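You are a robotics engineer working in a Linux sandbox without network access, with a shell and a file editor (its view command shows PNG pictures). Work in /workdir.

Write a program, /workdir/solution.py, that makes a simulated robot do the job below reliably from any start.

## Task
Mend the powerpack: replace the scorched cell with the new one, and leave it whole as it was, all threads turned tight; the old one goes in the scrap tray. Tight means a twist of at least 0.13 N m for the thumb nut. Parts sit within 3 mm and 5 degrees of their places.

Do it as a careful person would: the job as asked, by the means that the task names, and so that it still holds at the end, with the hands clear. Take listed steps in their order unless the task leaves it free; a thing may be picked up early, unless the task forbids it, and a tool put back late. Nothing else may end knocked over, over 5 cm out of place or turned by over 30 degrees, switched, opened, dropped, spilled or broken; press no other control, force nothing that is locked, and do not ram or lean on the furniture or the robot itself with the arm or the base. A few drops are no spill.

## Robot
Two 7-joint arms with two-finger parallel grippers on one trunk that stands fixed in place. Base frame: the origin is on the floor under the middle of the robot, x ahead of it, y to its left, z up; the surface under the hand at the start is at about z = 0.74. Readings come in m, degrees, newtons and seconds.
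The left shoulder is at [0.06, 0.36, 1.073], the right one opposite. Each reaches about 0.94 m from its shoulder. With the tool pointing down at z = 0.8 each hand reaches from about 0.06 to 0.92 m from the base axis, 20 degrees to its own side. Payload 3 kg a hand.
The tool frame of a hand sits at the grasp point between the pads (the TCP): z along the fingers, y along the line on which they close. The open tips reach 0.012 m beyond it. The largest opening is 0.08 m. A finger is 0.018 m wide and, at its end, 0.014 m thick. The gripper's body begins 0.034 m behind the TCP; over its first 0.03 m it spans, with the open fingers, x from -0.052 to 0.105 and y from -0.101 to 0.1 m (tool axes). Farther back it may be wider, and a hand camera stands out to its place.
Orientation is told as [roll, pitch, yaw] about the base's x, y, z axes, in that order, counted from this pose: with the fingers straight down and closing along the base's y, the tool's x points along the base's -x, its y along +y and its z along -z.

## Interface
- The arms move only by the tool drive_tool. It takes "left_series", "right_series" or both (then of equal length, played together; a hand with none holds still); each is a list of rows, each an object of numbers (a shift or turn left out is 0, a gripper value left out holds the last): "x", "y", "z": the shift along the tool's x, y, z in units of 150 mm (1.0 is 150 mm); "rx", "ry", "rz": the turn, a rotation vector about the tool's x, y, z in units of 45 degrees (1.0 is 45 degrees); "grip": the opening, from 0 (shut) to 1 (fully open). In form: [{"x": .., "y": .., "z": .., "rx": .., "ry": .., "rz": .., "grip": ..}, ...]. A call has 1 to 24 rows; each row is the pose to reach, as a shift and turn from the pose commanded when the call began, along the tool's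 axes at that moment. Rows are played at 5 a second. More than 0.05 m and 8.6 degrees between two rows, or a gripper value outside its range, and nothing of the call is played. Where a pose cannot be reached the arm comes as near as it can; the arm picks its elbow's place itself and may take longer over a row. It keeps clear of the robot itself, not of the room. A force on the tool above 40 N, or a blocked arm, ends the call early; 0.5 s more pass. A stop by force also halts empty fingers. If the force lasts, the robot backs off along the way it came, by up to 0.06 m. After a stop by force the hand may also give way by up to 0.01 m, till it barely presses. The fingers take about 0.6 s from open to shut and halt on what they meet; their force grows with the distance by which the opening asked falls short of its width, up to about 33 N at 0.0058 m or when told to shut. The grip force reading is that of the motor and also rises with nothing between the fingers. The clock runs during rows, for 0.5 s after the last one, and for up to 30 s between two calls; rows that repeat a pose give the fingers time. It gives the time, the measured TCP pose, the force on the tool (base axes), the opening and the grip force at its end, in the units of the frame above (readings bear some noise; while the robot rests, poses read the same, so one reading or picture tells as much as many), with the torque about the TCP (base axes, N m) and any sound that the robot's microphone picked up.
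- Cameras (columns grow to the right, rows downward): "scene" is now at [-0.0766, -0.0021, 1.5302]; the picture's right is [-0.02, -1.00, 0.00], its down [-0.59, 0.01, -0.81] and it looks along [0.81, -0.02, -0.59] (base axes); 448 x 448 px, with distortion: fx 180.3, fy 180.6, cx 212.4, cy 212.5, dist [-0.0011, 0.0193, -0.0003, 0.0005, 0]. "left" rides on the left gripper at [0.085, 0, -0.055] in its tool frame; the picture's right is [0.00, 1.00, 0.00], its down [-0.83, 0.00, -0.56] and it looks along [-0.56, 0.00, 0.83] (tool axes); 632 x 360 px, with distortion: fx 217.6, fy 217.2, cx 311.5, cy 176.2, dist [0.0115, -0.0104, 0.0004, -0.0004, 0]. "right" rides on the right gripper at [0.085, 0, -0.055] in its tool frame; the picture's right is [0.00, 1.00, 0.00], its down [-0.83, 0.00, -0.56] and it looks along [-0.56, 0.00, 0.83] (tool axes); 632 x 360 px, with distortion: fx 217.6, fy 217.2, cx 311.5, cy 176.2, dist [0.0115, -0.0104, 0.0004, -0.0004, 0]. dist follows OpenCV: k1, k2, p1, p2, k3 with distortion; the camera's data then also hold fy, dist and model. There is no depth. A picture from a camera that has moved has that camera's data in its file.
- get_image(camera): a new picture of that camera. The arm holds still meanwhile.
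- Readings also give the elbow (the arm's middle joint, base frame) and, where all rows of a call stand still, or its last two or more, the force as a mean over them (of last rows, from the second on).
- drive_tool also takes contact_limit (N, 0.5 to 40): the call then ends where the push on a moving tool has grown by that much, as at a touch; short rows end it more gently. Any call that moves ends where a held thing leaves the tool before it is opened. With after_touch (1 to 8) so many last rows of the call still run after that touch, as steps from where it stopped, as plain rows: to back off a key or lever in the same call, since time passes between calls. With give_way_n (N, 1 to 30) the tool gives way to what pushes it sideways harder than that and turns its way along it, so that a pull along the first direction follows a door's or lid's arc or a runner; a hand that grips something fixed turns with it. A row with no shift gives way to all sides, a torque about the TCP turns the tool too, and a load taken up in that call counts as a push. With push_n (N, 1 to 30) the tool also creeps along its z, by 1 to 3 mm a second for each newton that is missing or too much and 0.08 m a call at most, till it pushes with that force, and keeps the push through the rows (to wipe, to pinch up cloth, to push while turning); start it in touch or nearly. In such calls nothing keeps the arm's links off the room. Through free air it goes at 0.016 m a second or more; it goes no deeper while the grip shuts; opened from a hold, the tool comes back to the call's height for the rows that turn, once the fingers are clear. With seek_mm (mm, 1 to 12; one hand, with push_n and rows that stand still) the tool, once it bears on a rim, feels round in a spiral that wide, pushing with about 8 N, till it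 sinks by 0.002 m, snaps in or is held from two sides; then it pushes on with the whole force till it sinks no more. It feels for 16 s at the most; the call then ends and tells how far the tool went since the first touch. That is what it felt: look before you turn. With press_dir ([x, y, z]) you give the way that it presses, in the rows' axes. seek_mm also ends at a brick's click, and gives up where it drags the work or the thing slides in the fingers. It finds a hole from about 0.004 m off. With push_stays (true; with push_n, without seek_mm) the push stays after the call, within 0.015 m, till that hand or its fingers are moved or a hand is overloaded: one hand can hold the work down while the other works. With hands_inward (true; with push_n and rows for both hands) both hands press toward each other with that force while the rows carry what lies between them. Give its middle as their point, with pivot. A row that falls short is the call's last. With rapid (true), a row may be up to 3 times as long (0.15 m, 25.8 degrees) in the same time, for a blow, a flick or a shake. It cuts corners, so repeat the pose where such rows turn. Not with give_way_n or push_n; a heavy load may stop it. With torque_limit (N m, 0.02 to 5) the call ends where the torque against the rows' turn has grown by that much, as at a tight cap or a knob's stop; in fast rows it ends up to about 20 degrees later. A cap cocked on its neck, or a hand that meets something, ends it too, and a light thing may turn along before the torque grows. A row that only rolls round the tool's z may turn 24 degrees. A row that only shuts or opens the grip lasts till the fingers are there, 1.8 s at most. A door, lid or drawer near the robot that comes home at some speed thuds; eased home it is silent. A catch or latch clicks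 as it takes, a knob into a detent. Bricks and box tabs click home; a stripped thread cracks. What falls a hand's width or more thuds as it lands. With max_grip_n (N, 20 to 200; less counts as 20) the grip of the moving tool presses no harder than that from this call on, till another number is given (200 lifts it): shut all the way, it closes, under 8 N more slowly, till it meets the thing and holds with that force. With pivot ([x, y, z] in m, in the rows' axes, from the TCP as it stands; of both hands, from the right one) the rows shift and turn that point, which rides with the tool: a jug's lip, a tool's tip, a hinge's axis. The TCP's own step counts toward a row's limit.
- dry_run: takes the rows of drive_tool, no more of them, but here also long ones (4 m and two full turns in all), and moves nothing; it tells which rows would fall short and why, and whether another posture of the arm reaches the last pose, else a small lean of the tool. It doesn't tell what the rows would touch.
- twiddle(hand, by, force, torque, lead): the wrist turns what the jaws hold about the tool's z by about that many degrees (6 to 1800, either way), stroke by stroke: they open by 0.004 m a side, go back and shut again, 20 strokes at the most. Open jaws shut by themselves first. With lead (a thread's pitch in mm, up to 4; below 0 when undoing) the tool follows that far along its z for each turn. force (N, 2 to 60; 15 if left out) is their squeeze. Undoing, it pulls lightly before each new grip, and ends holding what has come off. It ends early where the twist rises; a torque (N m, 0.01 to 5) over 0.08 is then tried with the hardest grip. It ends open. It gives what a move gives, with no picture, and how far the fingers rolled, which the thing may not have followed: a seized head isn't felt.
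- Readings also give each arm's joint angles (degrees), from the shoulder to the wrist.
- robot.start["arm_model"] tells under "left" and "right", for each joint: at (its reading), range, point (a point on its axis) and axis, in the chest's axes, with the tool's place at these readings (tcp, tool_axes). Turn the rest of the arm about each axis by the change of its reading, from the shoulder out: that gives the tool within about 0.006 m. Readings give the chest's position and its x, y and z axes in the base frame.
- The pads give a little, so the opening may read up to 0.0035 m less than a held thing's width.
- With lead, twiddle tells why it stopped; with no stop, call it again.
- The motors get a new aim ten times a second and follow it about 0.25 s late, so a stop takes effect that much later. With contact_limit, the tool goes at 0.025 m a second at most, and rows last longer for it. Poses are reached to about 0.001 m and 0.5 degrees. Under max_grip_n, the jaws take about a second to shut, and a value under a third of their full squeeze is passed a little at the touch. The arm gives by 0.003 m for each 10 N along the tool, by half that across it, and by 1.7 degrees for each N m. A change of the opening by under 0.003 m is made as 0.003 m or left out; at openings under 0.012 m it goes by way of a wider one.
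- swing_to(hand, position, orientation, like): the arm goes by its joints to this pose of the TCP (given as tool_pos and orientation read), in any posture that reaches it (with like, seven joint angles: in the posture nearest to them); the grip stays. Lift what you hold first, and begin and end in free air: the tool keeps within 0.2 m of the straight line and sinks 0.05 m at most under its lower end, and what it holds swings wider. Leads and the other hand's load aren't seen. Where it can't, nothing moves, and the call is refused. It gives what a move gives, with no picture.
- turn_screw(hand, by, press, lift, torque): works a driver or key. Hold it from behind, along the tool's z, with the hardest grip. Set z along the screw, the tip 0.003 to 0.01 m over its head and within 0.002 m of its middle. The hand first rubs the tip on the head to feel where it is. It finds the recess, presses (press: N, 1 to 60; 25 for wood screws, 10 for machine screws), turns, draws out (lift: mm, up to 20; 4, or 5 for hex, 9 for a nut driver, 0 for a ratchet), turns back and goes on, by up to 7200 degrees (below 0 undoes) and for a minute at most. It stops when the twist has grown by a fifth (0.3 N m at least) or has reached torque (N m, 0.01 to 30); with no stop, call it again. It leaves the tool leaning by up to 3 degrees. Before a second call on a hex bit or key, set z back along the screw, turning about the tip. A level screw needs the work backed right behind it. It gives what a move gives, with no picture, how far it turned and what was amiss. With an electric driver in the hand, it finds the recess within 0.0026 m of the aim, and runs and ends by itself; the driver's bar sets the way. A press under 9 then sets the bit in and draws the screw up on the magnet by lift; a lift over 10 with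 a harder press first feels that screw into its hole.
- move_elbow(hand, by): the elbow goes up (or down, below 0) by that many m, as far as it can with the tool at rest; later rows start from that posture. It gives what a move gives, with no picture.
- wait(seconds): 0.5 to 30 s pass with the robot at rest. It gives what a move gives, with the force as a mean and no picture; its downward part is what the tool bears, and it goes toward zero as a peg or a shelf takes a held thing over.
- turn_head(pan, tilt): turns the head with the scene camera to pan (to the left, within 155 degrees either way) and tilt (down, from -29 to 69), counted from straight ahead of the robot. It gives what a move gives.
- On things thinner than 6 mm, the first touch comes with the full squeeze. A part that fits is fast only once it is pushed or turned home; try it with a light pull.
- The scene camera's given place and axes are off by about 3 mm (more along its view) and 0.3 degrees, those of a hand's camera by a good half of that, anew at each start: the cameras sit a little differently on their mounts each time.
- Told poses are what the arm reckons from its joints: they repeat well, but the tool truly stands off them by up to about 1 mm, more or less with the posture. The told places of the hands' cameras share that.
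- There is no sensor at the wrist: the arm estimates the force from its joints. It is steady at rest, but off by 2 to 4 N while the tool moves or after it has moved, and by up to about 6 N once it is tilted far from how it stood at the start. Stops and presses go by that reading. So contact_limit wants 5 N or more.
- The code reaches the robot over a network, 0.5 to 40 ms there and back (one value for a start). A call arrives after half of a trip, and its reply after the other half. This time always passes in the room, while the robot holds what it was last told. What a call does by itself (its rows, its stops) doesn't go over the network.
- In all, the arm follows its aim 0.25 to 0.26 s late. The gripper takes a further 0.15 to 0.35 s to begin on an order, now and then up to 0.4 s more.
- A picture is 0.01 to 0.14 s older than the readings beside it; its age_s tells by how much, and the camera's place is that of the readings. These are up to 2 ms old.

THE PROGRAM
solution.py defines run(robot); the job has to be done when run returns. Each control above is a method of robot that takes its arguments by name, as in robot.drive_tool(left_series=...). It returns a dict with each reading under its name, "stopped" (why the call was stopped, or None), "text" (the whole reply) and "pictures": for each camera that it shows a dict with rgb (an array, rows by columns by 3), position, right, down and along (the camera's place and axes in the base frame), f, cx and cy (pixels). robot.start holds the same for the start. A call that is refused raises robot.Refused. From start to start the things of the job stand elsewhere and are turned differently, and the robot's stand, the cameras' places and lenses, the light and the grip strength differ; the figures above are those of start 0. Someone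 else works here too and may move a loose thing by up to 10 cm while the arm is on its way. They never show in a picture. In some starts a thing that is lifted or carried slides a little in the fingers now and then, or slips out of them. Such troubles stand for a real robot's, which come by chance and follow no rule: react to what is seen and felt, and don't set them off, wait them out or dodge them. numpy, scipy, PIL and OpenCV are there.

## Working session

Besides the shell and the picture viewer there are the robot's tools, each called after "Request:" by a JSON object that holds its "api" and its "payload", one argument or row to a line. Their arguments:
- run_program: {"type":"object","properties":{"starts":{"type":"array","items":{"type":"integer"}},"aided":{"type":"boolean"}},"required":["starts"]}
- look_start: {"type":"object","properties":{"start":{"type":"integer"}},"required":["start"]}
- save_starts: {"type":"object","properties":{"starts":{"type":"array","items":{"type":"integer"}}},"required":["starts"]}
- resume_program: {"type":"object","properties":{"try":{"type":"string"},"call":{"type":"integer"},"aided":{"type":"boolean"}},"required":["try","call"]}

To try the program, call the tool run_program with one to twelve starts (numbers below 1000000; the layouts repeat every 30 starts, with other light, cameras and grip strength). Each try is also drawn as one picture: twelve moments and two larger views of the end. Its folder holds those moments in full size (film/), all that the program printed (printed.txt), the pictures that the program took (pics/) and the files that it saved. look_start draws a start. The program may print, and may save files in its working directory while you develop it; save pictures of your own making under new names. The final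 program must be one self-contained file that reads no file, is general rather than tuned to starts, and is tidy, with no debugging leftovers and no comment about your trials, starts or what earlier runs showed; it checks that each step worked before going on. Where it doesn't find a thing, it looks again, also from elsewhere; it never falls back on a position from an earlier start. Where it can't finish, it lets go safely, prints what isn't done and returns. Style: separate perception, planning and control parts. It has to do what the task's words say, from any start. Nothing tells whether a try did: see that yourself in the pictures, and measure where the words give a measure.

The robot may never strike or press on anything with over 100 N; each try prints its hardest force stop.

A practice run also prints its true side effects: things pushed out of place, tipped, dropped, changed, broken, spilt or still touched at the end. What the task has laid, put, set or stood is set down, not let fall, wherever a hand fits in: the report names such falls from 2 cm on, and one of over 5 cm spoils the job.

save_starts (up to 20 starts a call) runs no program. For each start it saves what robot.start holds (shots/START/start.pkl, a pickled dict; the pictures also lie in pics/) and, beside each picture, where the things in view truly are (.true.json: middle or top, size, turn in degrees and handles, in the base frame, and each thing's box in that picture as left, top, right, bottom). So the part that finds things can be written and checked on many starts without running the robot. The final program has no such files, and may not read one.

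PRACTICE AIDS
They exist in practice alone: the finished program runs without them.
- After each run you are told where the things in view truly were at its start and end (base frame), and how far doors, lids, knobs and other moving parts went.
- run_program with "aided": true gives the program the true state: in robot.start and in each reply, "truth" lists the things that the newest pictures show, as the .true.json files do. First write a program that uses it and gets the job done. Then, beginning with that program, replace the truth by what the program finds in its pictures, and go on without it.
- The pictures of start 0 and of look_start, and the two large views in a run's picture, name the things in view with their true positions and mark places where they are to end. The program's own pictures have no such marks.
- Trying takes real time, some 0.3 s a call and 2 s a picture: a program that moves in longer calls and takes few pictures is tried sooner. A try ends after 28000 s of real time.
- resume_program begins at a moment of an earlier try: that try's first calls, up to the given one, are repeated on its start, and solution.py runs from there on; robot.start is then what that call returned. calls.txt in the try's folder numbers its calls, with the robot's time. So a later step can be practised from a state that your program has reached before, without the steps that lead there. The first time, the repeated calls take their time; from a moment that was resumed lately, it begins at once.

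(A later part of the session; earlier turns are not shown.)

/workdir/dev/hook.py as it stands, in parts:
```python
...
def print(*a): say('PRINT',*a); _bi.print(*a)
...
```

```bash
cd /workdir; sed -n 145,396p runs/054_start103/trace.txt | cut -c1-200 | grep -v " rest " | grep -v "pack \[" | head -230; tail -20 runs/054_start103/calls.txt | cut -c1-300
```

```text
1113.4   #378 sight thumb nut True [357.1 1.2 753.0 | 0.0 -180.0 0.0] true [0.359, 0.003, 0.746] yaw -152.0 tilt 0
1121.9   #382 sight thumb nut False [357.1 1.2 753.0 | 0.0 -180.0 0.0] true [0.359, 0.003, 0.746] yaw -152.0 tilt 0
1130.3   #386 sight thumb nut False [357.1 1.2 753.0 | 0.0 -180.0 0.0] true [0.359, 0.003, 0.746] yaw -152.0 tilt 0
1130.3   #386 sight thumb nut True [473.5 -95.7 753.0 | 0.0 -180.0 0.0] true [0.359, 0.003, 0.746] yaw -152.0 tilt 0
1143.3   #391 sight thumb nut False [473.5 -95.7 753.0 | 0.0 -180.0 0.0] true [0.359, 0.003, 0.746] yaw -152.0 tilt 0
1145.1   #393 sight thumb nut False [473.5 -95.7 753.0 | 0.0 -180.0 0.0] true [0.359, 0.003, 0.746] yaw -152.0 tilt 0
1145.1   #393 sight thumb nut False [533.7 175.4 750.2 | 0.0 -90.0 193.3] true [0.359, 0.003, 0.746] yaw -152.0 tilt 0
1150.6   #396 sight thumb nut False [533.7 175.4 750.2 | 0.0 -90.0 193.3] true [0.359, 0.003, 0.746] yaw -152.0 tilt 0
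1155.0   #398 sight thumb nut False [533.7 175.4 750.2 | 0.0 -90.0 193.3] true [0.359, 0.003, 0.746] yaw -152.0 tilt 0
1159.0   #400 sight thumb nut False [533.7 175.4 750.2 | 0.0 -90.0 193.3] true [0.359, 0.003, 0.746] yaw -152.0 tilt 0
1161.7   #402 sight thumb nut False [533.7 175.4 750.2 | 0.0 -90.0 193.3] true [0.359, 0.003, 0.746] yaw -152.0 tilt 0
1169.0   #405 sight thumb nut False [533.7 175.4 750.2 | 0.0 -90.0 193.3] true [0.359, 0.003, 0.746] yaw -152.0 tilt 0
1173.0   #407 sight thumb nut True [593.0 232.4 750.2 | 0.0 -90.0 169.8] true [0.359, 0.003, 0.746] yaw -152.0 tilt 0
1186.6   #413 sight thumb nut False [593.0 232.4 750.2 | 0.0 -90.0 169.8] true [0.359, 0.003, 0.746] yaw -152.0 tilt 0
1194.9   #417 sight thumb nut False [593.0 232.4 750.2 | 0.0 -90.0 169.8] true [0.359, 0.003, 0.746] yaw -152.0 tilt 0
1201.0   #419 sight thumb nut True [541.7 279.2 750.2 | 0.0 -90.0 177.4] true [0.359, 0.003, 0.746] yaw -152.0 tilt 0
1210.7   #424 sight thumb nut False [541.7 279.2 750.2 | 0.0 -90.0 177.4] true [0.359, 0.003, 0.746] yaw -152.0 tilt 0
1219.0   #428 sight thumb nut False [541.7 279.2 750.2 | 0.0 -90.0 177.4] true [0.359, 0.003, 0.746] yaw -152.0 tilt 0
1224.6   #430 sight thumb nut False [533.7 175.4 750.2 | 0.0 -90.0 193.3] true [0.359, 0.003, 0.746] yaw -152.0 tilt 0
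1232.7   #434 sight thumb nut False [533.7 175.4 750.2 | 0.0 -90.0 193.3] true [0.359, 0.003, 0.746] yaw -152.0 tilt 0
1239.8   #437 sight thumb nut False [533.7 175.4 750.2 | 0.0 -90.0 193.3] 
1242.5   #439 sight thumb nut False [533.7 175.4 750.2 | 0.0 -90.0 193.3] true [0.359, 0.003, 0.746] yaw -152.0 tilt 0
1249.6   #442 sight thumb nut False [533.7 175.4 750.2 | 0.0 -90.0 193.3] true [0.359, 0.003, 0.746] yaw -152.0 tilt 0
1256.5   #445 sight thumb nut True [620.9 235.1 753.0 | 0.0 -180.0 0.0] true [0.359, 0.003, 0.746] yaw -152.0 tilt 0
1269.2   #451 sight thumb nut False [620.9 235.1 753.0 | 0.0 -180.0 0.0] true [0.359, 0.003, 0.746] yaw -152.0 tilt 0
1277.6   #455 sight thumb nut False [620.9 235.1 753.0 | 0.0 -180.0 0.0] true [0.359, 0.003, 0.746] yaw -152.0 tilt 0
1284.0   #457 sight thumb nut False [533.7 175.4 750.2 | 0.0 -90.0 193.3] true [0.359, 0.003, 0.746] yaw -152.0 tilt 0
1284.0 #457 clear_away frame
1284.0 #457 pick_up frame [0.0 0.0 0.0 | 0.0 0.0 0.0]
1293.2   #461 sight frame True [458.0 70.7 749.0 | -0.0 -180.0 94.0] true [0.458, 0.071, 0.744] yaw -86.0 tilt 180
1307.0   #469 take r 0.0332 [-27.7 -0.0 -16.9 | -180.0 19.9 180.0] hand 20 94
1310.0 #472 set_down [404.0 260.0 749.0 | 0.0 -180.0 184.0]
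1323.0   #477 touch 8.0 over 747.4 [372.5 258.3 755.4 | 0.1 19.8 184.2]
1331.4   #484 sight frame True [404.1 260.0 749.0 | -0.0 -180.0 4.3] true [0.404, 0.26, 0.744] yaw 4.0 tilt 180
1340.0 #489 search thumb nut
1345.3   #492 sight thumb nut False [533.7 175.4 750.2 | 0.0 -90.0 193.3] 
1349.4   #494 sight thumb nut False [533.7 175.4 750.2 | 0.0 -90.0 193.3] 
1356.6   #497 sight thumb nut True [357.2 1.6 753.0 | 0.0 -180.0 0.0] true [0.359, 0.003, 0.746] yaw -152.0 tilt 0
1365.1   #501 sight thumb nut False [357.2 1.6 753.0 | 0.0 -180.0 0.0] true [0.359, 0.003, 0.746] yaw -152.0 tilt 0
1373.6   #505 sight thumb nut False [357.2 1.6 753.0 | 0.0 -180.0 0.0] true [0.359, 0.003, 0.746] yaw -152.0 tilt 0
1373.6   #505 sight thumb nut True [473.2 -94.5 753.0 | 0.0 -180.0 0.0] true [0.359, 0.003, 0.746] yaw -152.0 tilt 0
1386.2   #510 sight thumb nut False [473.2 -94.5 753.0 | 0.0 -180.0 0.0] true [0.359, 0.003, 0.746] yaw -152.0 tilt 0
1388.1   #512 sight thumb nut False [473.2 -94.5 753.0 | 0.0 -180.0 0.0] true [0.359, 0.003, 0.746] yaw -152.0 tilt 0
1388.1   #512 sight thumb nut False [533.7 175.4 750.2 | 0.0 -90.0 193.3] true [0.359, 0.003, 0.746] yaw -152.0 tilt 0
1393.8   #515 sight thumb nut False [533.7 175.4 750.2 | 0.0 -90.0 193.3] true [0.359, 0.003, 0.746] yaw -152.0 tilt 0
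1397.8   #517 sight thumb nut False [533.7 175.4 750.2 | 0.0 -90.0 193.3] 
1401.9   #519 sight thumb nut False [533.7 175.4 750.2 | 0.0 -90.0 193.3] 
1404.3   #521 sight thumb nut False [533.7 175.4 750.2 | 0.0 -90.0 193.3] true [0.359, 0.003, 0.746] yaw -152.0 tilt 0
1411.7   #524 sight thumb nut False [533.7 175.4 750.2 | 0.0 -90.0 193.3] true [0.359, 0.003, 0.746] yaw -152.0 tilt 0
1415.7   #526 sight thumb nut True [540.8 278.1 750.2 | 0.0 -90.0 178.4] true [0.359, 0.003, 0.746] yaw -152.0 tilt 0
1429.9   #532 sight thumb nut False [540.8 278.1 750.2 | 0.0 -90.0 178.4] true [0.359, 0.003, 0.746] yaw -152.0 tilt 0
1437.5   #536 sight thumb nut False [540.8 278.1 750.2 | 0.0 -90.0 178.4] true [0.359, 0.003, 0.746] yaw -152.0 tilt 0
1443.6   #538 sight thumb nut False [533.7 175.4 750.2 | 0.0 -90.0 193.3] true [0.359, 0.003, 0.746] yaw -152.0 tilt 0
1451.6   #542 sight thumb nut False [533.7 175.4 750.2 | 0.0 -90.0 193.3] true [0.359, 0.003, 0.746] yaw -152.0 tilt 0
1459.0   #545 sight thumb nut False [533.7 175.4 750.2 | 0.0 -90.0 193.3] 
1461.7   #547 sight thumb nut False [533.7 175.4 750.2 | 0.0 -90.0 193.3] true [0.359, 0.003, 0.746] yaw -152.0 tilt 0
1469.0   #550 sight thumb nut False [533.7 175.4 750.2 | 0.0 -90.0 193.3] true [0.359, 0.003, 0.746] yaw -152.0 tilt 0
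1476.3   #553 sight thumb nut True [620.6 234.8 753.0 | 0.0 -180.0 0.0] true [0.359, 0.003, 0.746] yaw -152.0 tilt 0
1495.0   #560 sight thumb nut False [620.6 234.8 753.0 | 0.0 -180.0 0.0] true [0.359, 0.003, 0.746] yaw -152.0 tilt 0
1503.6   #564 sight thumb nut False [620.6 234.8 753.0 | 0.0 -180.0 0.0] true [0.359, 0.003, 0.746] yaw -152.0 tilt 0
1509.8   #566 sight thumb nut True [530.8 112.2 753.0 | 0.0 -180.0 0.0] true [0.359, 0.003, 0.746] yaw -152.0 tilt 0
1519.4   #570 sight thumb nut False [530.8 112.2 753.0 | 0.0 -180.0 0.0] 
1527.8   #574 sight thumb nut False [530.8 112.2 753.0 | 0.0 -180.0 0.0] 
1527.8   #574 sight thumb nut False [533.7 175.4 750.2 | 0.0 -90.0 193.3] 
1527.8 #574 search thumb nut
1534.5   #577 sight thumb nut False [533.7 175.4 750.2 | 0.0 -90.0 193.3] 
1538.8   #579 sight thumb nut False [533.7 175.4 750.2 | 0.0 -90.0 193.3] 
1546.2   #582 sight thumb nut True [357.5 1.4 753.0 | 0.0 -180.0 0.0] true [0.359, 0.003, 0.746] yaw -152.0 tilt 0
1554.8   #586 sight thumb nut False [357.5 1.4 753.0 | 0.0 -180.0 0.0] true [0.359, 0.003, 0.746] yaw -152.0 tilt 0
1563.2   #590 sight thumb nut False [357.5 1.4 753.0 | 0.0 -180.0 0.0] true [0.359, 0.003, 0.746] yaw -152.0 tilt 0
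1563.2   #590 sight thumb nut True [473.9 -95.3 753.0 | 0.0 -180.0 0.0] true [0.359, 0.003, 0.746] yaw -152.0 tilt 0
1575.9   #595 sight thumb nut False [473.9 -95.3 753.0 | 0.0 -180.0 0.0] true [0.359, 0.003, 0.746] yaw -152.0 tilt 0
1577.7   #597 sight thumb nut False [473.9 -95.3 753.0 | 0.0 -180.0 0.0] true [0.359, 0.003, 0.746] yaw -152.0 tilt 0
1577.7   #597 sight thumb nut False [533.7 175.4 750.2 | 0.0 -90.0 193.3] true [0.359, 0.003, 0.746] yaw -152.0 tilt 0
1584.0   #600 sight thumb nut False [533.7 175.4 750.2 | 0.0 -90.0 193.3] true [0.359, 0.003, 0.746] yaw -152.0 tilt 0
1588.2   #602 sight thumb nut False [533.7 175.4 750.2 | 0.0 -90.0 193.3] 
1592.4   #604 sight thumb nut False [533.7 175.4 750.2 | 0.0 -90.0 193.3] 
1595.3   #606 sight thumb nut False [533.7 175.4 750.2 | 0.0 -90.0 193.3] true [0.359, 0.003, 0.746] yaw -152.0 tilt 0
1602.8   #609 sight thumb nut False [533.7 175.4 750.2 | 0.0 -90.0 193.3] true [0.359, 0.003, 0.746] yaw -152.0 tilt 0
1606.9   #611 sight thumb nut True [541.0 279.2 750.2 | 0.0 -90.0 176.5] true [0.359, 0.003, 0.746] yaw -152.0 tilt 0
1620.7   #617 sight thumb nut False [541.0 279.2 750.2 | 0.0 -90.0 176.5] true [0.359, 0.003, 0.746] yaw -152.0 tilt 0
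1629.1   #621 sight thumb nut False [541.0 279.2 750.2 | 0.0 -90.0 176.5] true [0.359, 0.003, 0.746] yaw -152.0 tilt 0
1635.2   #623 sight thumb nut False [533.7 175.4 750.2 | 0.0 -90.0 193.3] true [0.359, 0.003, 0.746] yaw -152.0 tilt 0
1642.7   #627 sight thumb nut False [533.7 175.4 750.2 | 0.0 -90.0 193.3] true [0.359, 0.003, 0.746] yaw -152.0 tilt 0
1650.0   #630 sight thumb nut False [533.7 175.4 750.2 | 0.0 -90.0 193.3] 
1652.7   #632 sight thumb nut True [638.5 197.0 753.0 | 0.0 -180.0 0.0] true [0.359, 0.003, 0.746] yaw -152.0 tilt 0
1666.2   #638 sight thumb nut False [638.5 197.0 753.0 | 0.0 -180.0 0.0] true [0.359, 0.003, 0.746] yaw -152.0 tilt 0
1674.2   #642 sight thumb nut False [638.5 197.0 753.0 | 0.0 -180.0 0.0] true [0.359, 0.003, 0.746] yaw -152.0 tilt 0
1680.3   #644 sight thumb nut False [533.7 175.4 750.2 | 0.0 -90.0 193.3] true [0.359, 0.003, 0.746] yaw -152.0 tilt 0
1688.4   #648 sight thumb nut False [533.7 175.4 750.2 | 0.0 -90.0 193.3] true [0.359, 0.003, 0.746] yaw -152.0 tilt 0
1695.3   #651 sight thumb nut True [620.4 234.0 753.0 | 0.0 -180.0 0.0] true [0.359, 0.003, 0.746] yaw -152.0 tilt 0
1707.7   #657 sight thumb nut False [620.4 234.0 753.0 | 0.0 -180.0 0.0] true [0.359, 0.003, 0.746] yaw -152.0 tilt 0
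1715.8   #661 sight thumb nut False [620.4 234.0 753.0 | 0.0 -180.0 0.0] true [0.359, 0.003, 0.746] yaw -152.0 tilt 0
1721.9   #663 sight thumb nut True [597.3 228.6 750.2 | 0.0 -90.0 356.4] true [0.359, 0.003, 0.746] yaw -152.0 tilt 0
1732.0   #668 sight thumb nut True [531.3 173.9 750.2 | 0.0 -90.0 193.0] true [0.359, 0.003, 0.746] yaw -152.0 tilt 0
1744.2 #673 clear_away thumb nut
1744.2 #673 pick_up thumb nut [0.0 0.0 0.0 | 0.0 0.0 0.0]
1744.2 #673 drag_out thumb nut
1744.2 PRINT While trying to put the thumb nut on a free place: the thumb nut lay where the fingers could not grip it.
1746.5 #675 search thumb nut
1751.8   #678 sight thumb nut False [531.3 173.9 750.2 | 0.0 -90.0 193.0] 
1756.2   #680 sight thumb nut False [531.3 173.9 750.2 | 0.0 -90.0 193.0] 
1763.5   #683 sight thumb nut True [356.9 1.4 753.0 | 0.0 -180.0 0.0] true [0.359, 0.003, 0.746] yaw -152.0 tilt 0
1772.1   #687 sight thumb nut False [356.9 1.4 753.0 | 0.0 -180.0 0.0] true [0.359, 0.003, 0.746] yaw -152.0 tilt 0
1780.9   #691 sight thumb nut False [356.9 1.4 753.0 | 0.0 -180.0 0.0] true [0.359, 0.003, 0.746] yaw -152.0 tilt 0
1780.9   #691 sight thumb nut True [474.2 -94.6 753.0 | 0.0 -180.0 0.0] true [0.359, 0.003, 0.746] yaw -152.0 tilt 0
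1793.3   #696 sight thumb nut False [474.2 -94.6 753.0 | 0.0 -180.0 0.0] true [0.359, 0.003, 0.746] yaw -152.0 tilt 0
1795.1   #698 sight thumb nut False [474.2 -94.6 753.0 | 0.0 -180.0 0.0] true [0.359, 0.003, 0.746] yaw -152.0 tilt 0
1795.1   #698 sight thumb nut False [531.3 173.9 750.2 | 0.0 -90.0 193.0] true [0.359, 0.003, 0.746] yaw -152.0 tilt 0
1801.0   #701 sight thumb nut False [531.3 173.9 750.2 | 0.0 -90.0 193.0] true [0.359, 0.003, 0.746] yaw -152.0 tilt 0
1805.2   #703 sight thumb nut False [531.3 173.9 750.2 | 0.0 -90.0 193.0] 
1809.7   #705 sight thumb nut False [531.3 173.9 750.2 | 0.0 -90.0 193.0] 
1812.6   #707 sight thumb nut False [531.3 173.9 750.2 | 0.0 -90.0 193.0] true [0.359, 0.003, 0.746] yaw -152.0 tilt 0
1820.3   #710 sight thumb nut False [531.3 173.9 750.2 | 0.0 -90.0 193.0] true [0.359, 0.003, 0.746] yaw -152.0 tilt 0
1824.5   #712 sight thumb nut False [531.3 173.9 750.2 | 0.0 -90.0 193.0] true [0.359, 0.003, 0.746] yaw -152.0 tilt 0
1828.8   #714 sight thumb nut False [531.3 173.9 750.2 | 0.0 -90.0 193.0] true [0.359, 0.003, 0.746] yaw -152.0 tilt 0
1836.0   #717 sight thumb nut False [531.3 173.9 750.2 | 0.0 -90.0 193.0] 
1838.8   #719 sight thumb nut False [531.3 173.9 750.2 | 0.0 -90.0 193.0] true [0.359, 0.003, 0.746] yaw -152.0 tilt 0
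1846.2   #722 sight thumb nut False [531.3 173.9 750.2 | 0.0 -90.0 193.0] true [0.359, 0.003, 0.746] yaw -152.0 tilt 0
1853.3   #725 sight thumb nut True [620.8 232.8 753.0 | 0.0 -180.0 0.0] true [0.359, 0.003, 0.746] yaw -152.0 tilt 0
1865.9   #731 sight thumb nut False [620.8 232.8 753.0 | 0.0 -180.0 0.0] true [0.359, 0.003, 0.746] yaw -152.0 tilt 0
1874.5   #735 sight thumb nut False [620.8 232.8 753.0 | 0.0 -180.0 0.0] true [0.359, 0.003, 0.746] yaw -152.0 tilt 0
1881.0   #737 sight thumb nut True [531.2 110.8 753.0 | 0.0 -180.0 0.0] true [0.359, 0.003, 0.746] yaw -152.0 tilt 0
1890.9   #741 sight thumb nut False [531.2 110.8 753.0 | 0.0 -180.0 0.0] true [0.359, 0.003, 0.746] yaw -152.0 tilt 0
1899.3   #745 sight thumb nut False [531.2 110.8 753.0 | 0.0 -180.0 0.0] 
1899.3   #745 sight thumb nut True [598.4 229.8 750.2 | 0.0 -90.0 354.8] 
1914.9   #751 sight thumb nut True [531.7 173.2 750.2 | 0.0 -90.0 193.6] 
1921.8 #753 clear_away thumb nut
1921.8 #753 pick_up thumb nut [0.0 0.0 0.0 | 0.0 0.0 0.0]
1921.8 #753 drag_out thumb nut
1921.8 PRINT While trying to put the thumb nut on a free place: the thumb nut lay where the fingers could not grip it.
1927.8 #756 search thumb nut
1933.1   #759 sight thumb nut False [531.7 173.2 750.2 | 0.0 -90.0 193.6] 
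1937.5   #761 sight thumb nut False [531.7 173.2 750.2 | 0.0 -90.0 193.6] 
1944.7   #764 sight thumb nut True [357.6 1.6 753.0 | 0.0 -180.0 0.0] true [0.359, 0.003, 0.746] yaw -152.0 tilt 0
1953.4   #768 sight thumb nut False [357.6 1.6 753.0 | 0.0 -180.0 0.0] true [0.359, 0.003, 0.746] yaw -152.0 tilt 0
1961.9   #772 sight thumb nut False [357.6 1.6 753.0 | 0.0 -180.0 0.0] true [0.359, 0.003, 0.746] yaw -152.0 tilt 0
1961.9   #772 sight thumb nut True [474.3 -94.7 753.0 | 0.0 -180.0 0.0] true [0.359, 0.003, 0.746] yaw -152.0 tilt 0
1974.6   #777 sight thumb nut False [474.3 -94.7 753.0 | 0.0 -180.0 0.0] true [0.359, 0.003, 0.746] yaw -152.0 tilt 0
1976.5   #779 sight thumb nut False [474.3 -94.7 753.0 | 0.0 -180.0 0.0] true [0.359, 0.003, 0.746] yaw -152.0 tilt 0
1976.5   #779 sight thumb nut False [531.7 173.2 750.2 | 0.0 -90.0 193.6] true [0.359, 0.003, 0.746] yaw -152.0 tilt 0
1982.4   #782 sight thumb nut False [531.7 173.2 750.2 | 0.0 -90.0 193.6] true [0.359, 0.003, 0.746] yaw -152.0 tilt 0
1986.3   #784 sight thumb nut False [531.7 173.2 750.2 | 0.0 -90.0 193.6] 
1990.5   #786 sight thumb nut False [531.7 173.2 750.2 | 0.0 -90.0 193.6] 
1993.1   #788 sight thumb nut False [531.7 173.2 750.2 | 0.0 -90.0 193.6] true [0.359, 0.003, 0.746] yaw -152.0 tilt 0
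2000.5   #791 sight thumb nut False [531.7 173.2 750.2 | 0.0 -90.0 193.6] true [0.359, 0.003, 0.746] yaw -152.0 tilt 0
2004.8   #793 sight thumb nut True [541.7 279.2 750.2 | 0.0 -90.0 176.9] true [0.359, 0.003, 0.746] yaw -152.0 tilt 0
2018.9   #799 sight thumb nut False [541.7 279.2 750.2 | 0.0 -90.0 176.9] true [0.359, 0.003, 0.746] yaw -152.0 tilt 0
2027.1   #803 sight thumb nut False [541.7 279.2 750.2 | 0.0 -90.0 176.9] true [0.359, 0.003, 0.746] yaw -152.0 tilt 0
2033.0   #805 sight thumb nut False [531.7 173.2 750.2 | 0.0 -90.0 193.6] true [0.359, 0.003, 0.746] yaw -152.0 tilt 0
2041.0   #809 sight thumb nut False [531.7 173.2 750.2 | 0.0 -90.0 193.6] true [0.359, 0.003, 0.746] yaw -152.0 tilt 0
2047.8   #812 sight thumb nut False [531.7 173.2 750.2 | 0.0 -90.0 193.6] 
2050.7   #814 sight thumb nut True [637.2 196.4 753.0 | 0.0 -180.0 0.0] true [0.359, 0.003, 0.746] yaw -152.0 tilt 0
2063.8   #820 sight thumb nut False [637.2 196.4 753.0 | 0.0 -180.0 0.0] true [0.359, 0.003, 0.746] yaw -152.0 tilt 0
2071.7   #824 sight thumb nut False [637.2 196.4 753.0 | 0.0 -180.0 0.0] true [0.359, 0.003, 0.746] yaw -152.0 tilt 0
2077.9   #826 sight thumb nut False [531.7 173.2 750.2 | 0.0 -90.0 193.6] true [0.359, 0.003, 0.746] yaw -152.0 tilt 0
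2085.8   #830 sight thumb nut False [531.7 173.2 750.2 | 0.0 -90.0 193.6] true [0.359, 0.003, 0.746] yaw -152.0 tilt 0
2092.8   #833 sight thumb nut True [620.7 234.5 753.0 | 0.0 -180.0 0.0] true [0.359, 0.003, 0.746] yaw -152.0 tilt 0
2105.3   #839 sight thumb nut False [620.7 234.5 753.0 | 0.0 -180.0 0.0] true [0.359, 0.003, 0.746] yaw -152.0 tilt 0
2113.7   #843 sight thumb nut False [620.7 234.5 753.0 | 0.0 -180.0 0.0] true [0.359, 0.003, 0.746] yaw -152.0 tilt 0
2120.0   #845 sight thumb nut False [531.7 173.2 750.2 | 0.0 -90.0 193.6] true [0.359, 0.003, 0.746] yaw -152.0 tilt 0
2120.0 #845 search thumb nut
2127.4   #848 sight thumb nut False [531.7 173.2 750.2 | 0.0 -90.0 193.6] 
2131.9   #850 sight thumb nut False [531.7 173.2 750.2 | 0.0 -90.0 193.6] 
2139.1   #853 sight thumb nut True [474.6 -94.5 753.0 | 0.0 -180.0 0.0] true [0.359, 0.003, 0.746] yaw -152.0 tilt 0
2146.4   #857 sight thumb nut False [474.6 -94.5 753.0 | 0.0 -180.0 0.0] true [0.359, 0.003, 0.746] yaw -152.0 tilt 0
2148.3   #859 sight thumb nut False [474.6 -94.5 753.0 | 0.0 -180.0 0.0] true [0.359, 0.003, 0.746] yaw -152.0 tilt 0
2148.3   #859 sight thumb nut False [531.7 173.2 750.2 | 0.0 -90.0 193.6] true [0.359, 0.003, 0.746] yaw -152.0 tilt 0
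2153.9   #862 sight thumb nut False [531.7 173.2 750.2 | 0.0 -90.0 193.6] true [0.359, 0.003, 0.746] yaw -152.0 tilt 0
2158.3   #864 sight thumb nut False [531.7 173.2 750.2 | 0.0 -90.0 193.6] 
2162.5   #866 sight thumb nut False [531.7 173.2 750.2 | 0.0 -90.0 193.6] 
2165.2   #868 sight thumb nut False [531.7 173.2 750.2 | 0.0 -90.0 193.6] true [0.359, 0.003, 0.746] yaw -152.0 tilt 0
2172.6   #871 sight thumb nut False [531.7 173.2 750.2 | 0.0 -90.0 193.6] true [0.359, 0.003, 0.746] yaw -152.0 tilt 0
2176.8   #873 sight thumb nut True [356.9 3.0 753.0 | 0.0 -180.0 0.0] true [0.359, 0.003, 0.746] yaw -152.0 tilt 0
2185.1   #877 sight thumb nut False [356.9 3.0 753.0 | 0.0 -180.0 0.0] true [0.359, 0.003, 0.746] yaw -152.0 tilt 0
2193.8   #881 sight thumb nut False [356.9 3.0 753.0 | 0.0 -180.0 0.0] true [0.359, 0.003, 0.746] yaw -152.0 tilt 0
2193.8   #881 sight thumb nut True [556.4 280.2 750.2 | 0.0 -90.0 6.0] true [0.359, 0.003, 0.746] yaw -152.0 tilt 0
2209.4   #887 sight thumb nut False [556.4 280.2 750.2 | 0.0 -90.0 6.0] true [0.359, 0.003, 0.746] yaw -152.0 tilt 0
2217.6   #891 sight thumb nut False [556.4 280.2 750.2 | 0.0 -90.0 6.0] true [0.359, 0.003, 0.746] yaw -152.0 tilt 0
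2223.7   #893 sight thumb nut False [531.7 173.2 750.2 | 0.0 -90.0 193.6] true [0.359, 0.003, 0.746] yaw -152.0 tilt 0
2231.8   #897 sight thumb nut False [531.7 173.2 750.2 | 0.0 -90.0 193.6] true [0.359, 0.003, 0.746] yaw -152.0 tilt 0
2239.0   #900 sight thumb nut False [531.7 173.2 750.2 | 0.0 -90.0 193.6] 
2241.9   #902 sight thumb nut True [637.5 196.9 753.0 | 0.0 -180.0 0.0] true [0.359, 0.003, 0.746] yaw -152.0 tilt 0
2255.6   #908 sight thumb nut False [637.5 196.9 753.0 | 0.0 -180.0 0.0] true [0.359, 0.003, 0.746] yaw -152.0 tilt 0
2263.9   #912 sight thumb nut False [637.5 196.9 753.0 | 0.0 -180.0 0.0] true [0.359, 0.003, 0.746] yaw -152.0 tilt 0
2270.1   #914 sight thumb nut False [531.7 173.2 750.2 | 0.0 -90.0 193.6] true [0.359, 0.003, 0.746] yaw -152.0 tilt 0
2278.3   #918 sight thumb nut False [531.7 173.2 750.2 | 0.0 -90.0 193.6] true [0.359, 0.003, 0.746] yaw -152.0 tilt 0
2285.3   #921 sight thumb nut True [620.8 232.7 753.0 | 0.0 -180.0 0.0] true [0.359, 0.003, 0.746] yaw -152.0 tilt 0
2297.7   #927 sight thumb nut False [620.8 232.7 753.0 | 0.0 -180.0 0.0] true [0.359, 0.003, 0.746] yaw -152.0 tilt 0
2306.2   #931 sight thumb nut False [620.8 232.7 753.0 | 0.0 -180.0 0.0] true [0.359, 0.003, 0.746] yaw -152.0 tilt 0
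2312.6   #933 sight thumb nut True [598.3 230.3 750.2 | 0.0 -90.0 357.3] true [0.359, 0.003, 0.746] yaw -152.0 tilt 0
2322.5   #938 sight thumb nut True [531.4 174.0 750.2 | 0.0 -90.0 190.8] true [0.359, 0.003, 0.746] yaw -152.0 tilt 0
2333.9 #943 clear_away thumb nut
2333.9 #943 pick_up thumb nut [0.0 0.0 0.0 | 0.0 0.0 0.0]
2333.9 #943 drag_out thumb nut
2333.9 PRINT While trying to put the thumb nut on a free place: the thumb nut lay where the fingers could not grip it.
2346.0 #948 search thumb nut
2349.8   #950 ['right hand out of reach, approached as far as the arm can: row 7 (row 7: joint 1 at its end (1 is at the shoulder); short by 0.007 m and 4.0 degrees)']
2349.8 PRINT While trying to see how the work stands: the right hand did not get to its place (out of reach).
2350.7   #951 ['right hand out of reach, approached as far as the arm can: row 2 (row 2: joint 1 at its end (1 is at the shoulder); short by 0.011 m and 0.0 degrees)']
2350.7 PRINT While trying to see how the work stands: the right hand did not get to its place (out of reach).
2351.7   #952 ['right hand out of reach, approached as far as the arm can: row 2 (row 2: joint 1 at its end (1 is at the shoulder); short by 0.027 m and 0.0 degrees)']
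2351.7 PRINT While trying to see how the work stands: the right hand did not get to its place (out of reach).
2352.4   #953 ['right hand out of reach, approached as far as the arm can: row 1 (row 1: joint 1 at its end (1 is at the shoulder); short by 0.008 m and 0.0 degrees)']
2352.4 PRINT While trying to see how the work stands: the right hand did not get to its place (out of reach).
2353.1   #954 ['right hand out of reach, approached as far as the arm can: row 1 (row 1: joint 1 at its end (1 is at the shoulder); short by 0.023 m and 0.0 degrees)']
2353.1 PRINT While trying to see how the work stands: the right hand did not get to its place (out of reach).
2353.9   #955 ['right hand out of reach, approached as far as the arm can: row 1 (row 1: joint 1 at its end (1 is at the shoulder); short by 0.011 m and 0.0 degrees)']
2353.9 PRINT While trying to see how the work stands: the right hand did not get to its place (out of reach).
2364.4 #960 search thumb nut
2368.4   #962 ['right hand out of reach, approached as far as the arm can: row 7 (row 7: joint 1 at its end (1 is at the shoulder); short by 0.007 m and 4.0 degrees)']
2368.4 PRINT While trying to see how the work stands: the right hand did not get to its place (out of reach).
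2369.4   #963 ['right hand out of reach, approached as far as the arm can: row 2 (row 2: joint 1 at its end (1 is at the shoulder); short by 0.011 m and 0.0 degrees)']
2369.4 PRINT While trying to see how the work stands: the right hand did not get to its place (out of reach).
2370.3   #964 ['right hand out of reach, approached as far as the arm can: row 2 (row 2: joint 1 at its end (1 is at the shoulder); short by 0.027 m and 0.0 degrees)']
2370.3 PRINT While trying to see how the work stands: the right hand did not get to its place (out of reach).
2370.3 PRINT Stopped: too many tries to see how the work stands.
2371.0   #965 ['right hand out of reach, approached as far as the arm can: row 1 (row 1: joint 1 at its end (1 is at the shoulder); short by 0.008 m and 0.0 degrees)']
2371.0 PRINT While clearing the hands: the right hand did not get to its place (out of reach).
2371.8   #966 ['right hand out of reach, approached as far as the arm can: row 1 (row 1: joint 1 at its end (1 is at the shoulder); short by 0.021 m and 0.0 degrees)']
2371.8 PRINT While clearing the hands: the right hand did not get to its place (out of reach).
2372.5   #967 ['right hand out of reach, approached as far as the arm can: row 1 (row 1: joint 1 at its end (1 is at the shoulder); short by 0.01 m and 0.0 degrees)']
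2372.5 PRINT While clearing the hands: the right hand did not get to its place (out of reach).
2372.5 PRINT Not done: find the thumb nut; put the scorched cell in the tray; put the new cell in; put the frame back; put the lid back; screw the first thumb nut on; screw the second thumb nut on; tu
2372.5 end
948 2346.0 s get_image
949 2347.8 s drive_tool
950 2349.8 s drive_tool
951 2350.7 s drive_tool
952 2351.7 s drive_tool
953 2352.4 s drive_tool
954 2353.1 s drive_tool
955 2353.9 s drive_tool
956 2354.9 s drive_tool
957 2359.0 s drive_tool
958 2362.7 s drive_tool
959 2364.4 s drive_tool
960 2364.5 s get_image
961 2366.4 s drive_tool
962 2368.4 s drive_tool
963 2369.4 s drive_tool
964 2370.3 s drive_tool
965 2371.0 s drive_tool
966 2371.8 s drive_tool
967 2372.5 s drive_tool
```

```bash
cd /workdir; grep -c swing_to runs/054_*/calls.txt; grep -rn "move_elbow" dev/*.py old/*/*.py runs/*/calls.txt | head; python3 -c "
import pickle,glob
s=pickle.load(open(sorted(glob.glob('shots/*/start.pkl'))[0],'rb'))
for side in ('right','left'):
    print([ (j['range']) for j in s['arm_model'][side]['joints']] if 'joints' in s['arm_model'][side] else s['arm_model'][side])
"; cat dev/ed.py
```

```text
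runs/054_start100/calls.txt:0
runs/054_start101/calls.txt:0
runs/054_start102/calls.txt:0
runs/054_start103/calls.txt:1
runs/054_start105/calls.txt:0
runs/054_start106/calls.txt:0
runs/054_start108/calls.txt:0
runs/054_start64/calls.txt:0
runs/054_start74/calls.txt:0
runs/054_start76/calls.txt:1
runs/054_start79/calls.txt:0
runs/054_start82/calls.txt:0
{'at': [3.01, 2.09, -0.34, 118.86, 0.02, 59.04, 2.67], 'range': [[-164.0, 164.0], [-99.0, 99.0], [-164.0, 164.0], [6.0, 174.0], [-164.0, 164.0], [-33.0, 179.0], [-209.0, 119.0]], 'point': [[0.06, -0.36, 0.0], [0.06, -0.36, 0.0], [0.0715, -0.3594, 0.3158], [0.1539, -0.3556, 0.3128], [0.5252, -0.3382, 0.1861], [0.5252, -0.3382, 0.1861], [0.6131, -0.3341, 0.0791]], 'axis': [[0.0, 0.0, 1.0], [-0.0525, 0.9986, 0.0], [0.0364, 0.0019, 0.9993], [-0.0466, 0.9989, -0.0002], [0.8567, 0.0399, -0.5143], [-0.0465, 0.9989, 0.0], [0.0002, 0.0001, -1.0]], 'slides': [False, False, False, False, False, False, False], 'tcp': [0.6131, -0.3341, -0.0209], 'tool_axes': [[-1.0, 0.0002, -0.0002], [0.0002, 1.0, 0.0001], [0.0002, 0.0001, -1.0]]}
{'at': [16.67, 22.98, 3.59, 97.09, -1.64, 59.96, 20.8], 'range': [[-164.0, 164.0], [-99.0, 99.0], [-164.0, 164.0], [6.0, 174.0], [-164.0, 164.0], [-33.0, 179.0], [-209.0, 119.0]], 'point': [[0.06, 0.36, 0.0], [0.06, 0.36, 0.0], [0.1782, 0.3246, 0.2909], [0.2493, 0.2979, 0.2588], [0.5995, 0.1674, 0.1381], [0.5995, 0.1674, 0.1381], [0.6818, 0.1362, 0.0311]], 'axis': [[0.0, 0.0, -1.0], [0.2869, 0.958, 0.0], [-0.3739, 0.112, -0.9207], [0.3416, 0.9395, -0.0245], [-0.8095, 0.3074, 0.5003], [0.3552, 0.9348, 0.0003], [-0.0005, -0.0001, 1.0]], 'slides': [False, False, False, False, False, False, False], 'tcp': [0.6819, 0.1362, -0.0689], 'tool_axes': [[-1.0, 0.0001, -0.0005], [0.0001, 1.0, 0.0001], [0.0005, 0.0001, -1.0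]]}
def sub(f,a,b):
    s=open(f).read(); assert s.count(a)==1,(f,a,s.count(a)); open(f,'w').write(s.replace(a,b))
def between(f,a,b,new):
    s=open(f).read(); i=s.index(a); j=s.index(b,i); open(f,'w').write(s[:i]+new+s[j:])
G,P,L,C,J=('/workdir/src/'+n+'.py' for n in ('10_geometry','20_percept','30_plan','40_control','50_job'))
```

```bash
cd /workdir; for s in 74 82; do echo == $s; grep -v "pack \[" runs/054_start$s/trace.txt | grep -v twiddle | cut -c1-200 | sed -n '8,60p'; done
```

```text
== 74
 286.1 #55 remove_nut 1
 479.2   #63 take r 0.0201 [0.2 0.0 -14.0 | -0.0 -0.0 0.0] hand 1 211
 481.4 #66 set_down [400.0 84.0 740.0 | 0.0 0.0 180.0]
 488.1   #69 hold same [0.2 0.0 -14.0 | -0.0 -0.0 0.0] centre [399.8  83.6 786.7] true [0.4, 0.084, 0.787] yaw 1.0 tilt 1
 493.2   #72 touch 7.3 over 746.0 [400.1 83.5 753.3 | -0.2 0.0 179.9]
 497.9   #76 sight thumb nut True [399.8 83.6 740.0 | 0.0 0.0 180.0] true [0.4, 0.084, 0.746] yaw 1.0 tilt 0
 507.1   #80 rest [-70.6, -54.1, 36.3, 150.6, 29.1, 79.0, -53.6] [351.5 -499.6 1102.3 | -0.1 0.1 0.2]
 512.1 #83 remove_lid
 525.4   #91 take r 0.0436 [-0.3 0.0 -13.1 | 0.0 -0.2 -0.0] hand 0 90
 528.4 #94 set_down [416.0 176.0 741.0 | 0.0 0.0 0.4]
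 536.3   #97 hold same [-0.3 0.0 -13.1 | 0.0 -0.2 -0.0] centre [416.5 176.3 789.7] true [0.416, 0.176, 0.789] yaw -180.0 tilt 0
 541.7   #100 touch 7.6 over 746.1 [416.6 176.5 753.7 | 0.1 0.2 0.4]
 546.4   #104 sight lid True [416.7 176.7 740.0 | 0.0 0.0 0.5] true [0.416, 0.177, 0.747] yaw -180.0 tilt 0
 553.6   #107 rest [-53.0, -46.8, 22.8, 152.4, 17.4, 73.1, -42.2] [348.6 -500.2 1099.1 | 0.3 0.2 0.0]
 558.8 #110 remove_frame
 569.7   #116 take r 0.0337 [-0.4 0.0 -13.3 | 0.0 -0.1 -0.0] hand 0 90
 572.8 #119 set_down [420.0 272.0 740.0 | 0.0 0.0 0.5]
 580.9   #122 hold same [-0.4 0.0 -13.3 | 0.0 -0.1 -0.0] centre [420.7 272.1 785.2] true [0.421, 0.272, 0.785] yaw -180.0 tilt 1
 586.5   #125 touch 8.1 over 745.3 [421.3 272.5 753.4 | 0.0 0.1 0.3]
 590.5   #129 sight frame True [421.0 272.7 740.0 | 0.0 0.0 0.3] true [0.421, 0.273, 0.744] yaw -180.0 tilt 0
 598.3   #132 rest [-33.2, -43.2, 6.5, 152.8, 4.7, 70.4, -30.1] [350.2 -499.5 1099.8 | 0.0 0.1 0.1]
 603.3 #135 scrap_old
 614.5   #141 take r 0.0172 [0.0 0.0 -62.9 | -0.0 -0.1 -0.0] hand 0 91
 619.6   #145 sight scrap tray True [479.6 -29.6 740.0 | 0.0 0.0 96.9] true [0.48, -0.031, 0.752] yaw -173.0 tilt 0
 619.6 #145 set_down [479.6 -29.6 744.0 | 0.0 0.0 90.0]
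 625.8   #148 hold same [0.0 0.0 -62.9 | -0.0 -0.1 -0.0] centre [480.2 -29.2 817.1] true [0.48, -0.029, 0.817] yaw -91.0 tilt 1
 631.0   #151 touch 8.1 over 798.9 [479.8 -28.8 807.0 | 0.0 0.1 89.7]
 635.7   #155 sight scorched cell True [480.3 -29.2 744.0 | 0.0 0.0 0.0] true [0.48, -0.029, 0.777] yaw -91.0 tilt 0
 637.2   #157 sight scrap tray True [479.9 -29.1 740.0 | 0.0 0.0 97.0] true [0.48, -0.031, 0.752] yaw -173.0 tilt 0
 641.6 #160 insert_new
 641.6 #160 pick_up new cell None
 648.7   #164 sight new cell True [666.6 -5.7 740.0 | 0.0 0.0 0.0] true [0.666, -0.006, 0.773] yaw 140.0 tilt 0
 655.5   #170 take r 0.0172 [0.2 0.0 -63.4 | 0.0 -0.0 0.0] hand 0 105
 656.8 #171 seat [-11.3 0.0 8.0 | 0.0 0.0 0.0] 0.036 0.008
 661.5   #175 ['heard: thud']
 661.5 DROP new cell #175 [585.0 -53.9 952.3 | -0.0 -0.0 90.3] ['move', 'travel', 'seat', 'g', 'insert_new']
 663.7 PRINT While trying to put the new cell in: the new cell has left the fingers.
 667.8 LANDED #180 [(' cell', [0.765, -0.112, 0.749], 90, 175.0)]
 667.8 #180 search new cell
 672.7   #183 sight new cell False [562.4 -57.1 740.0 | 0.0 0.0 90.3] true [0.765, -0.112, 0.749] yaw 175.0 tilt 90
 676.5   #185 sight new cell True [770.1 -79.4 748.8 | 0.0 -90.0 84.9] true [0.765, -0.112, 0.749] yaw 175.0 tilt 90
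 683.4   #189 sight new cell True [769.2 -77.3 748.8 | 0.0 -90.0 84.0] true [0.765, -0.112, 0.749] yaw 175.0 tilt 90
 683.4 #189 clear_away new cell
 683.4 #189 pick_up new cell [0.0 0.0 0.0 | 0.0 0.0 0.0]
 683.4 #189 drag_out new cell
 683.4 PRINT While trying to put the new cell on a free place: the new cell lay where the fingers could not grip it.
 688.5 #193 search new cell
 693.2   #196 sight new cell True [768.0 -79.9 748.8 | 0.0 -90.0 84.1] true [0.765, -0.112, 0.749] yaw 175.0 tilt 90
 700.0   #200 sight new cell True [769.7 -77.8 748.8 | 0.0 -90.0 83.3] true [0.765, -0.112, 0.749] yaw 175.0 tilt 90
 700.0 #200 clear_away new cell
 700.0 #200 pick_up new cell [0.0 0.0 0.0 | 0.0 0.0 0.0]
 700.0 #200 drag_out new cell
 700.0 PRINT While trying to put the new cell on a free place: the new cell lay where the fingers could not grip it.
== 82
 282.6 #54 remove_nut 1
 478.1   #68 take r 0.02 [-0.0 -0.0 -14.0 | 0.0 -0.0 -0.0] hand -0 210
 480.3 #71 set_down [360.0 -32.0 740.0 | 0.0 0.0 180.0]
 487.4   #74 hold same [-0.0 -0.0 -14.0 | 0.0 -0.0 -0.0] centre [360.1 -32.5 786.1] true [0.361, -0.033, 0.784] yaw 0.0 tilt 0
 492.1   #77 touch 10.1 over 746.0 [360.0 -32.0 756.1 | -0.2 -0.1 180.0]
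 496.8   #81 sight thumb nut True [360.0 -32.4 740.0 | 0.0 0.0 0.0] true [0.361, -0.033, 0.746] yaw 0.0 tilt 0
 506.3   #85 rest [-72.7, -55.6, 37.7, 150.8, 30.7, 79.8, -55.2] [350.4 -499.6 1101.3 | -0.2 0.0 0.2]
 511.3 #88 remove_lid
 522.2   #94 take r 0.0435 [-0.3 -0.0 -13.3 | 0.0 -0.0 0.0] hand 0 90
 525.2 #97 set_down [364.0 112.0 741.0 | 0.0 0.0 90.3]
 532.9   #100 hold same [-0.3 -0.0 -13.3 | 0.0 -0.0 0.0] centre [364.1 112.1 788.5] true [0.365, 0.112, 0.788] yaw -90.0 tilt 0
 538.0   #103 touch 7.2 over 746.3 [364.1 112.4 753.5 | 0.1 0.0 90.3]
 542.2   #107 sight lid True [363.9 111.9 740.0 | 0.0 0.0 90.3] true [0.365, 0.112, 0.747] yaw -90.0 tilt 0
 549.3   #110 rest [-62.7, -50.5, 30.5, 151.7, 24.0, 75.8, -48.4] [349.7 -499.7 1100.7 | 0.1 -0.1 0.0]
 554.1 #113 remove_frame
 567.1   #121 take r 0.0335 [0.9 0.0 -13.5 | 0.0 -0.1 -0.0] hand 0 90
 570.2 #124 set_down [472.0 160.0 740.0 | 0.0 0.0 90.1]
 572.5 DROP frame #125 [529.1 -2.3 878.4 | 0.0 0.1 90.1] ['move', 'travel', 'set_down', 'g', 'park']
 574.9 PRINT While trying to take the frame off: the frame has left the fingers.
 580.4   #129 rest [-60.4, -49.9, 28.7, 152.5, 22.6, 74.8, -46.9] [347.8 -499.6 1098.4 | 0.1 -0.2 -0.2]
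 585.2 LANDED #132 [('frame', [0.52, -0.027, 0.759], 150, -85.0), ('t lid', [0.365, 0.112, 0.747], 0, -90.0)]
 585.2 #132 search frame
 590.5   #135 sight frame True [518.9 -20.9 749.0 | -0.0 -180.0 95.3] true [0.52, -0.027, 0.759] yaw -85.0 tilt 150
 597.8   #139 sight frame False [518.9 -20.9 749.0 | -0.0 -180.0 95.3] true [0.52, -0.027, 0.759] yaw -85.0 tilt 150
 599.7   #141 sight frame False [518.9 -20.9 749.0 | -0.0 -180.0 95.3] true [0.52, -0.027, 0.759] yaw -85.0 tilt 150
 599.7   #141 sight frame False [520.5 20.0 740.0 | 0.0 0.0 90.4] true [0.52, -0.027, 0.759] yaw -85.0 tilt 150
 603.4   #144 sight frame True [529.1 -37.1 742.8 | -21.9 -177.8 96.4] true [0.52, -0.027, 0.759] yaw -85.0 tilt 150
 606.5   #147 sight frame True [524.4 -22.6 750.3 | -23.6 -173.3 94.8] true [0.52, -0.027, 0.759] yaw -85.0 tilt 150
 606.5 #147 clear_away frame
 606.5 #147 pick_up frame [0.0 0.0 0.0 | 0.0 0.0 0.0]
 606.5 #147 drag_out frame
 606.5 PRINT While trying to put the frame on a free place: the frame lay where the fingers could not grip it.
 613.4   #149 rest [-52.4, -46.6, 22.6, 152.3, 16.9, 72.9, -41.6] [349.6 -499.6 1099.3 | 0.0 0.2 0.0]
 618.2 #152 search frame
 623.2   #155 sight frame True [521.7 -25.4 760.9 | -29.7 -175.4 95.1] true [0.52, -0.027, 0.759] yaw -85.0 tilt 150
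 630.2   #159 sight frame True [528.0 -20.4 747.6 | -22.8 -173.9 94.7] true [0.52, -0.027, 0.759] yaw -85.0 tilt 150
 630.2 #159 clear_away frame
 630.2 #159 pick_up frame [0.0 0.0 0.0 | 0.0 0.0 0.0]
 630.2 #159 drag_out frame
 630.2 PRINT While trying to put the frame on a free place: the frame lay where the fingers could not grip it.
 638.2   #162 rest [-42.9, -44.6, 14.7, 152.8, 10.9, 71.2, -35.5] [349.3 -499.5 1099.3 | 0.1 0.1 -0.4]
 643.0 #165 search frame
 648.6   #168 sight frame True [521.7 -25.9 759.9 | -28.5 -176.5 95.0] true [0.52, -0.027, 0.759] yaw -85.0 tilt 150
 655.3   #172 sight frame True [521.9 -25.0 762.9 | -29.3 -174.3 94.9] true [0.52, -0.027, 0.759] yaw -85.0 tilt 150
 655.3 #172 clear_away frame
 655.3 #172 pick_up frame [0.0 0.0 0.0 | 0.0 0.0 0.0]
 655.3 #172 drag_out frame
 655.3 PRINT While trying to put the frame on a free place: the frame lay where the fingers could not grip it.
 660.4 #176 search frame
 665.9   #179 sight frame True [521.5 -25.3 758.3 | -27.1 -177.2 95.0] true [0.52, -0.027, 0.759] yaw -85.0 tilt 150
 672.8   #183 sight frame False [521.5 -25.3 758.3 | -27.1 -177.2 95.0] true [0.52, -0.027, 0.759] yaw -85.0 tilt 150
 674.9   #185 sight frame True [526.2 -21.8 753.0 | -25.2 -173.6 94.5] true [0.52, -0.027, 0.759] yaw -85.0 tilt 150
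 674.9 #185 clear_away frame
```

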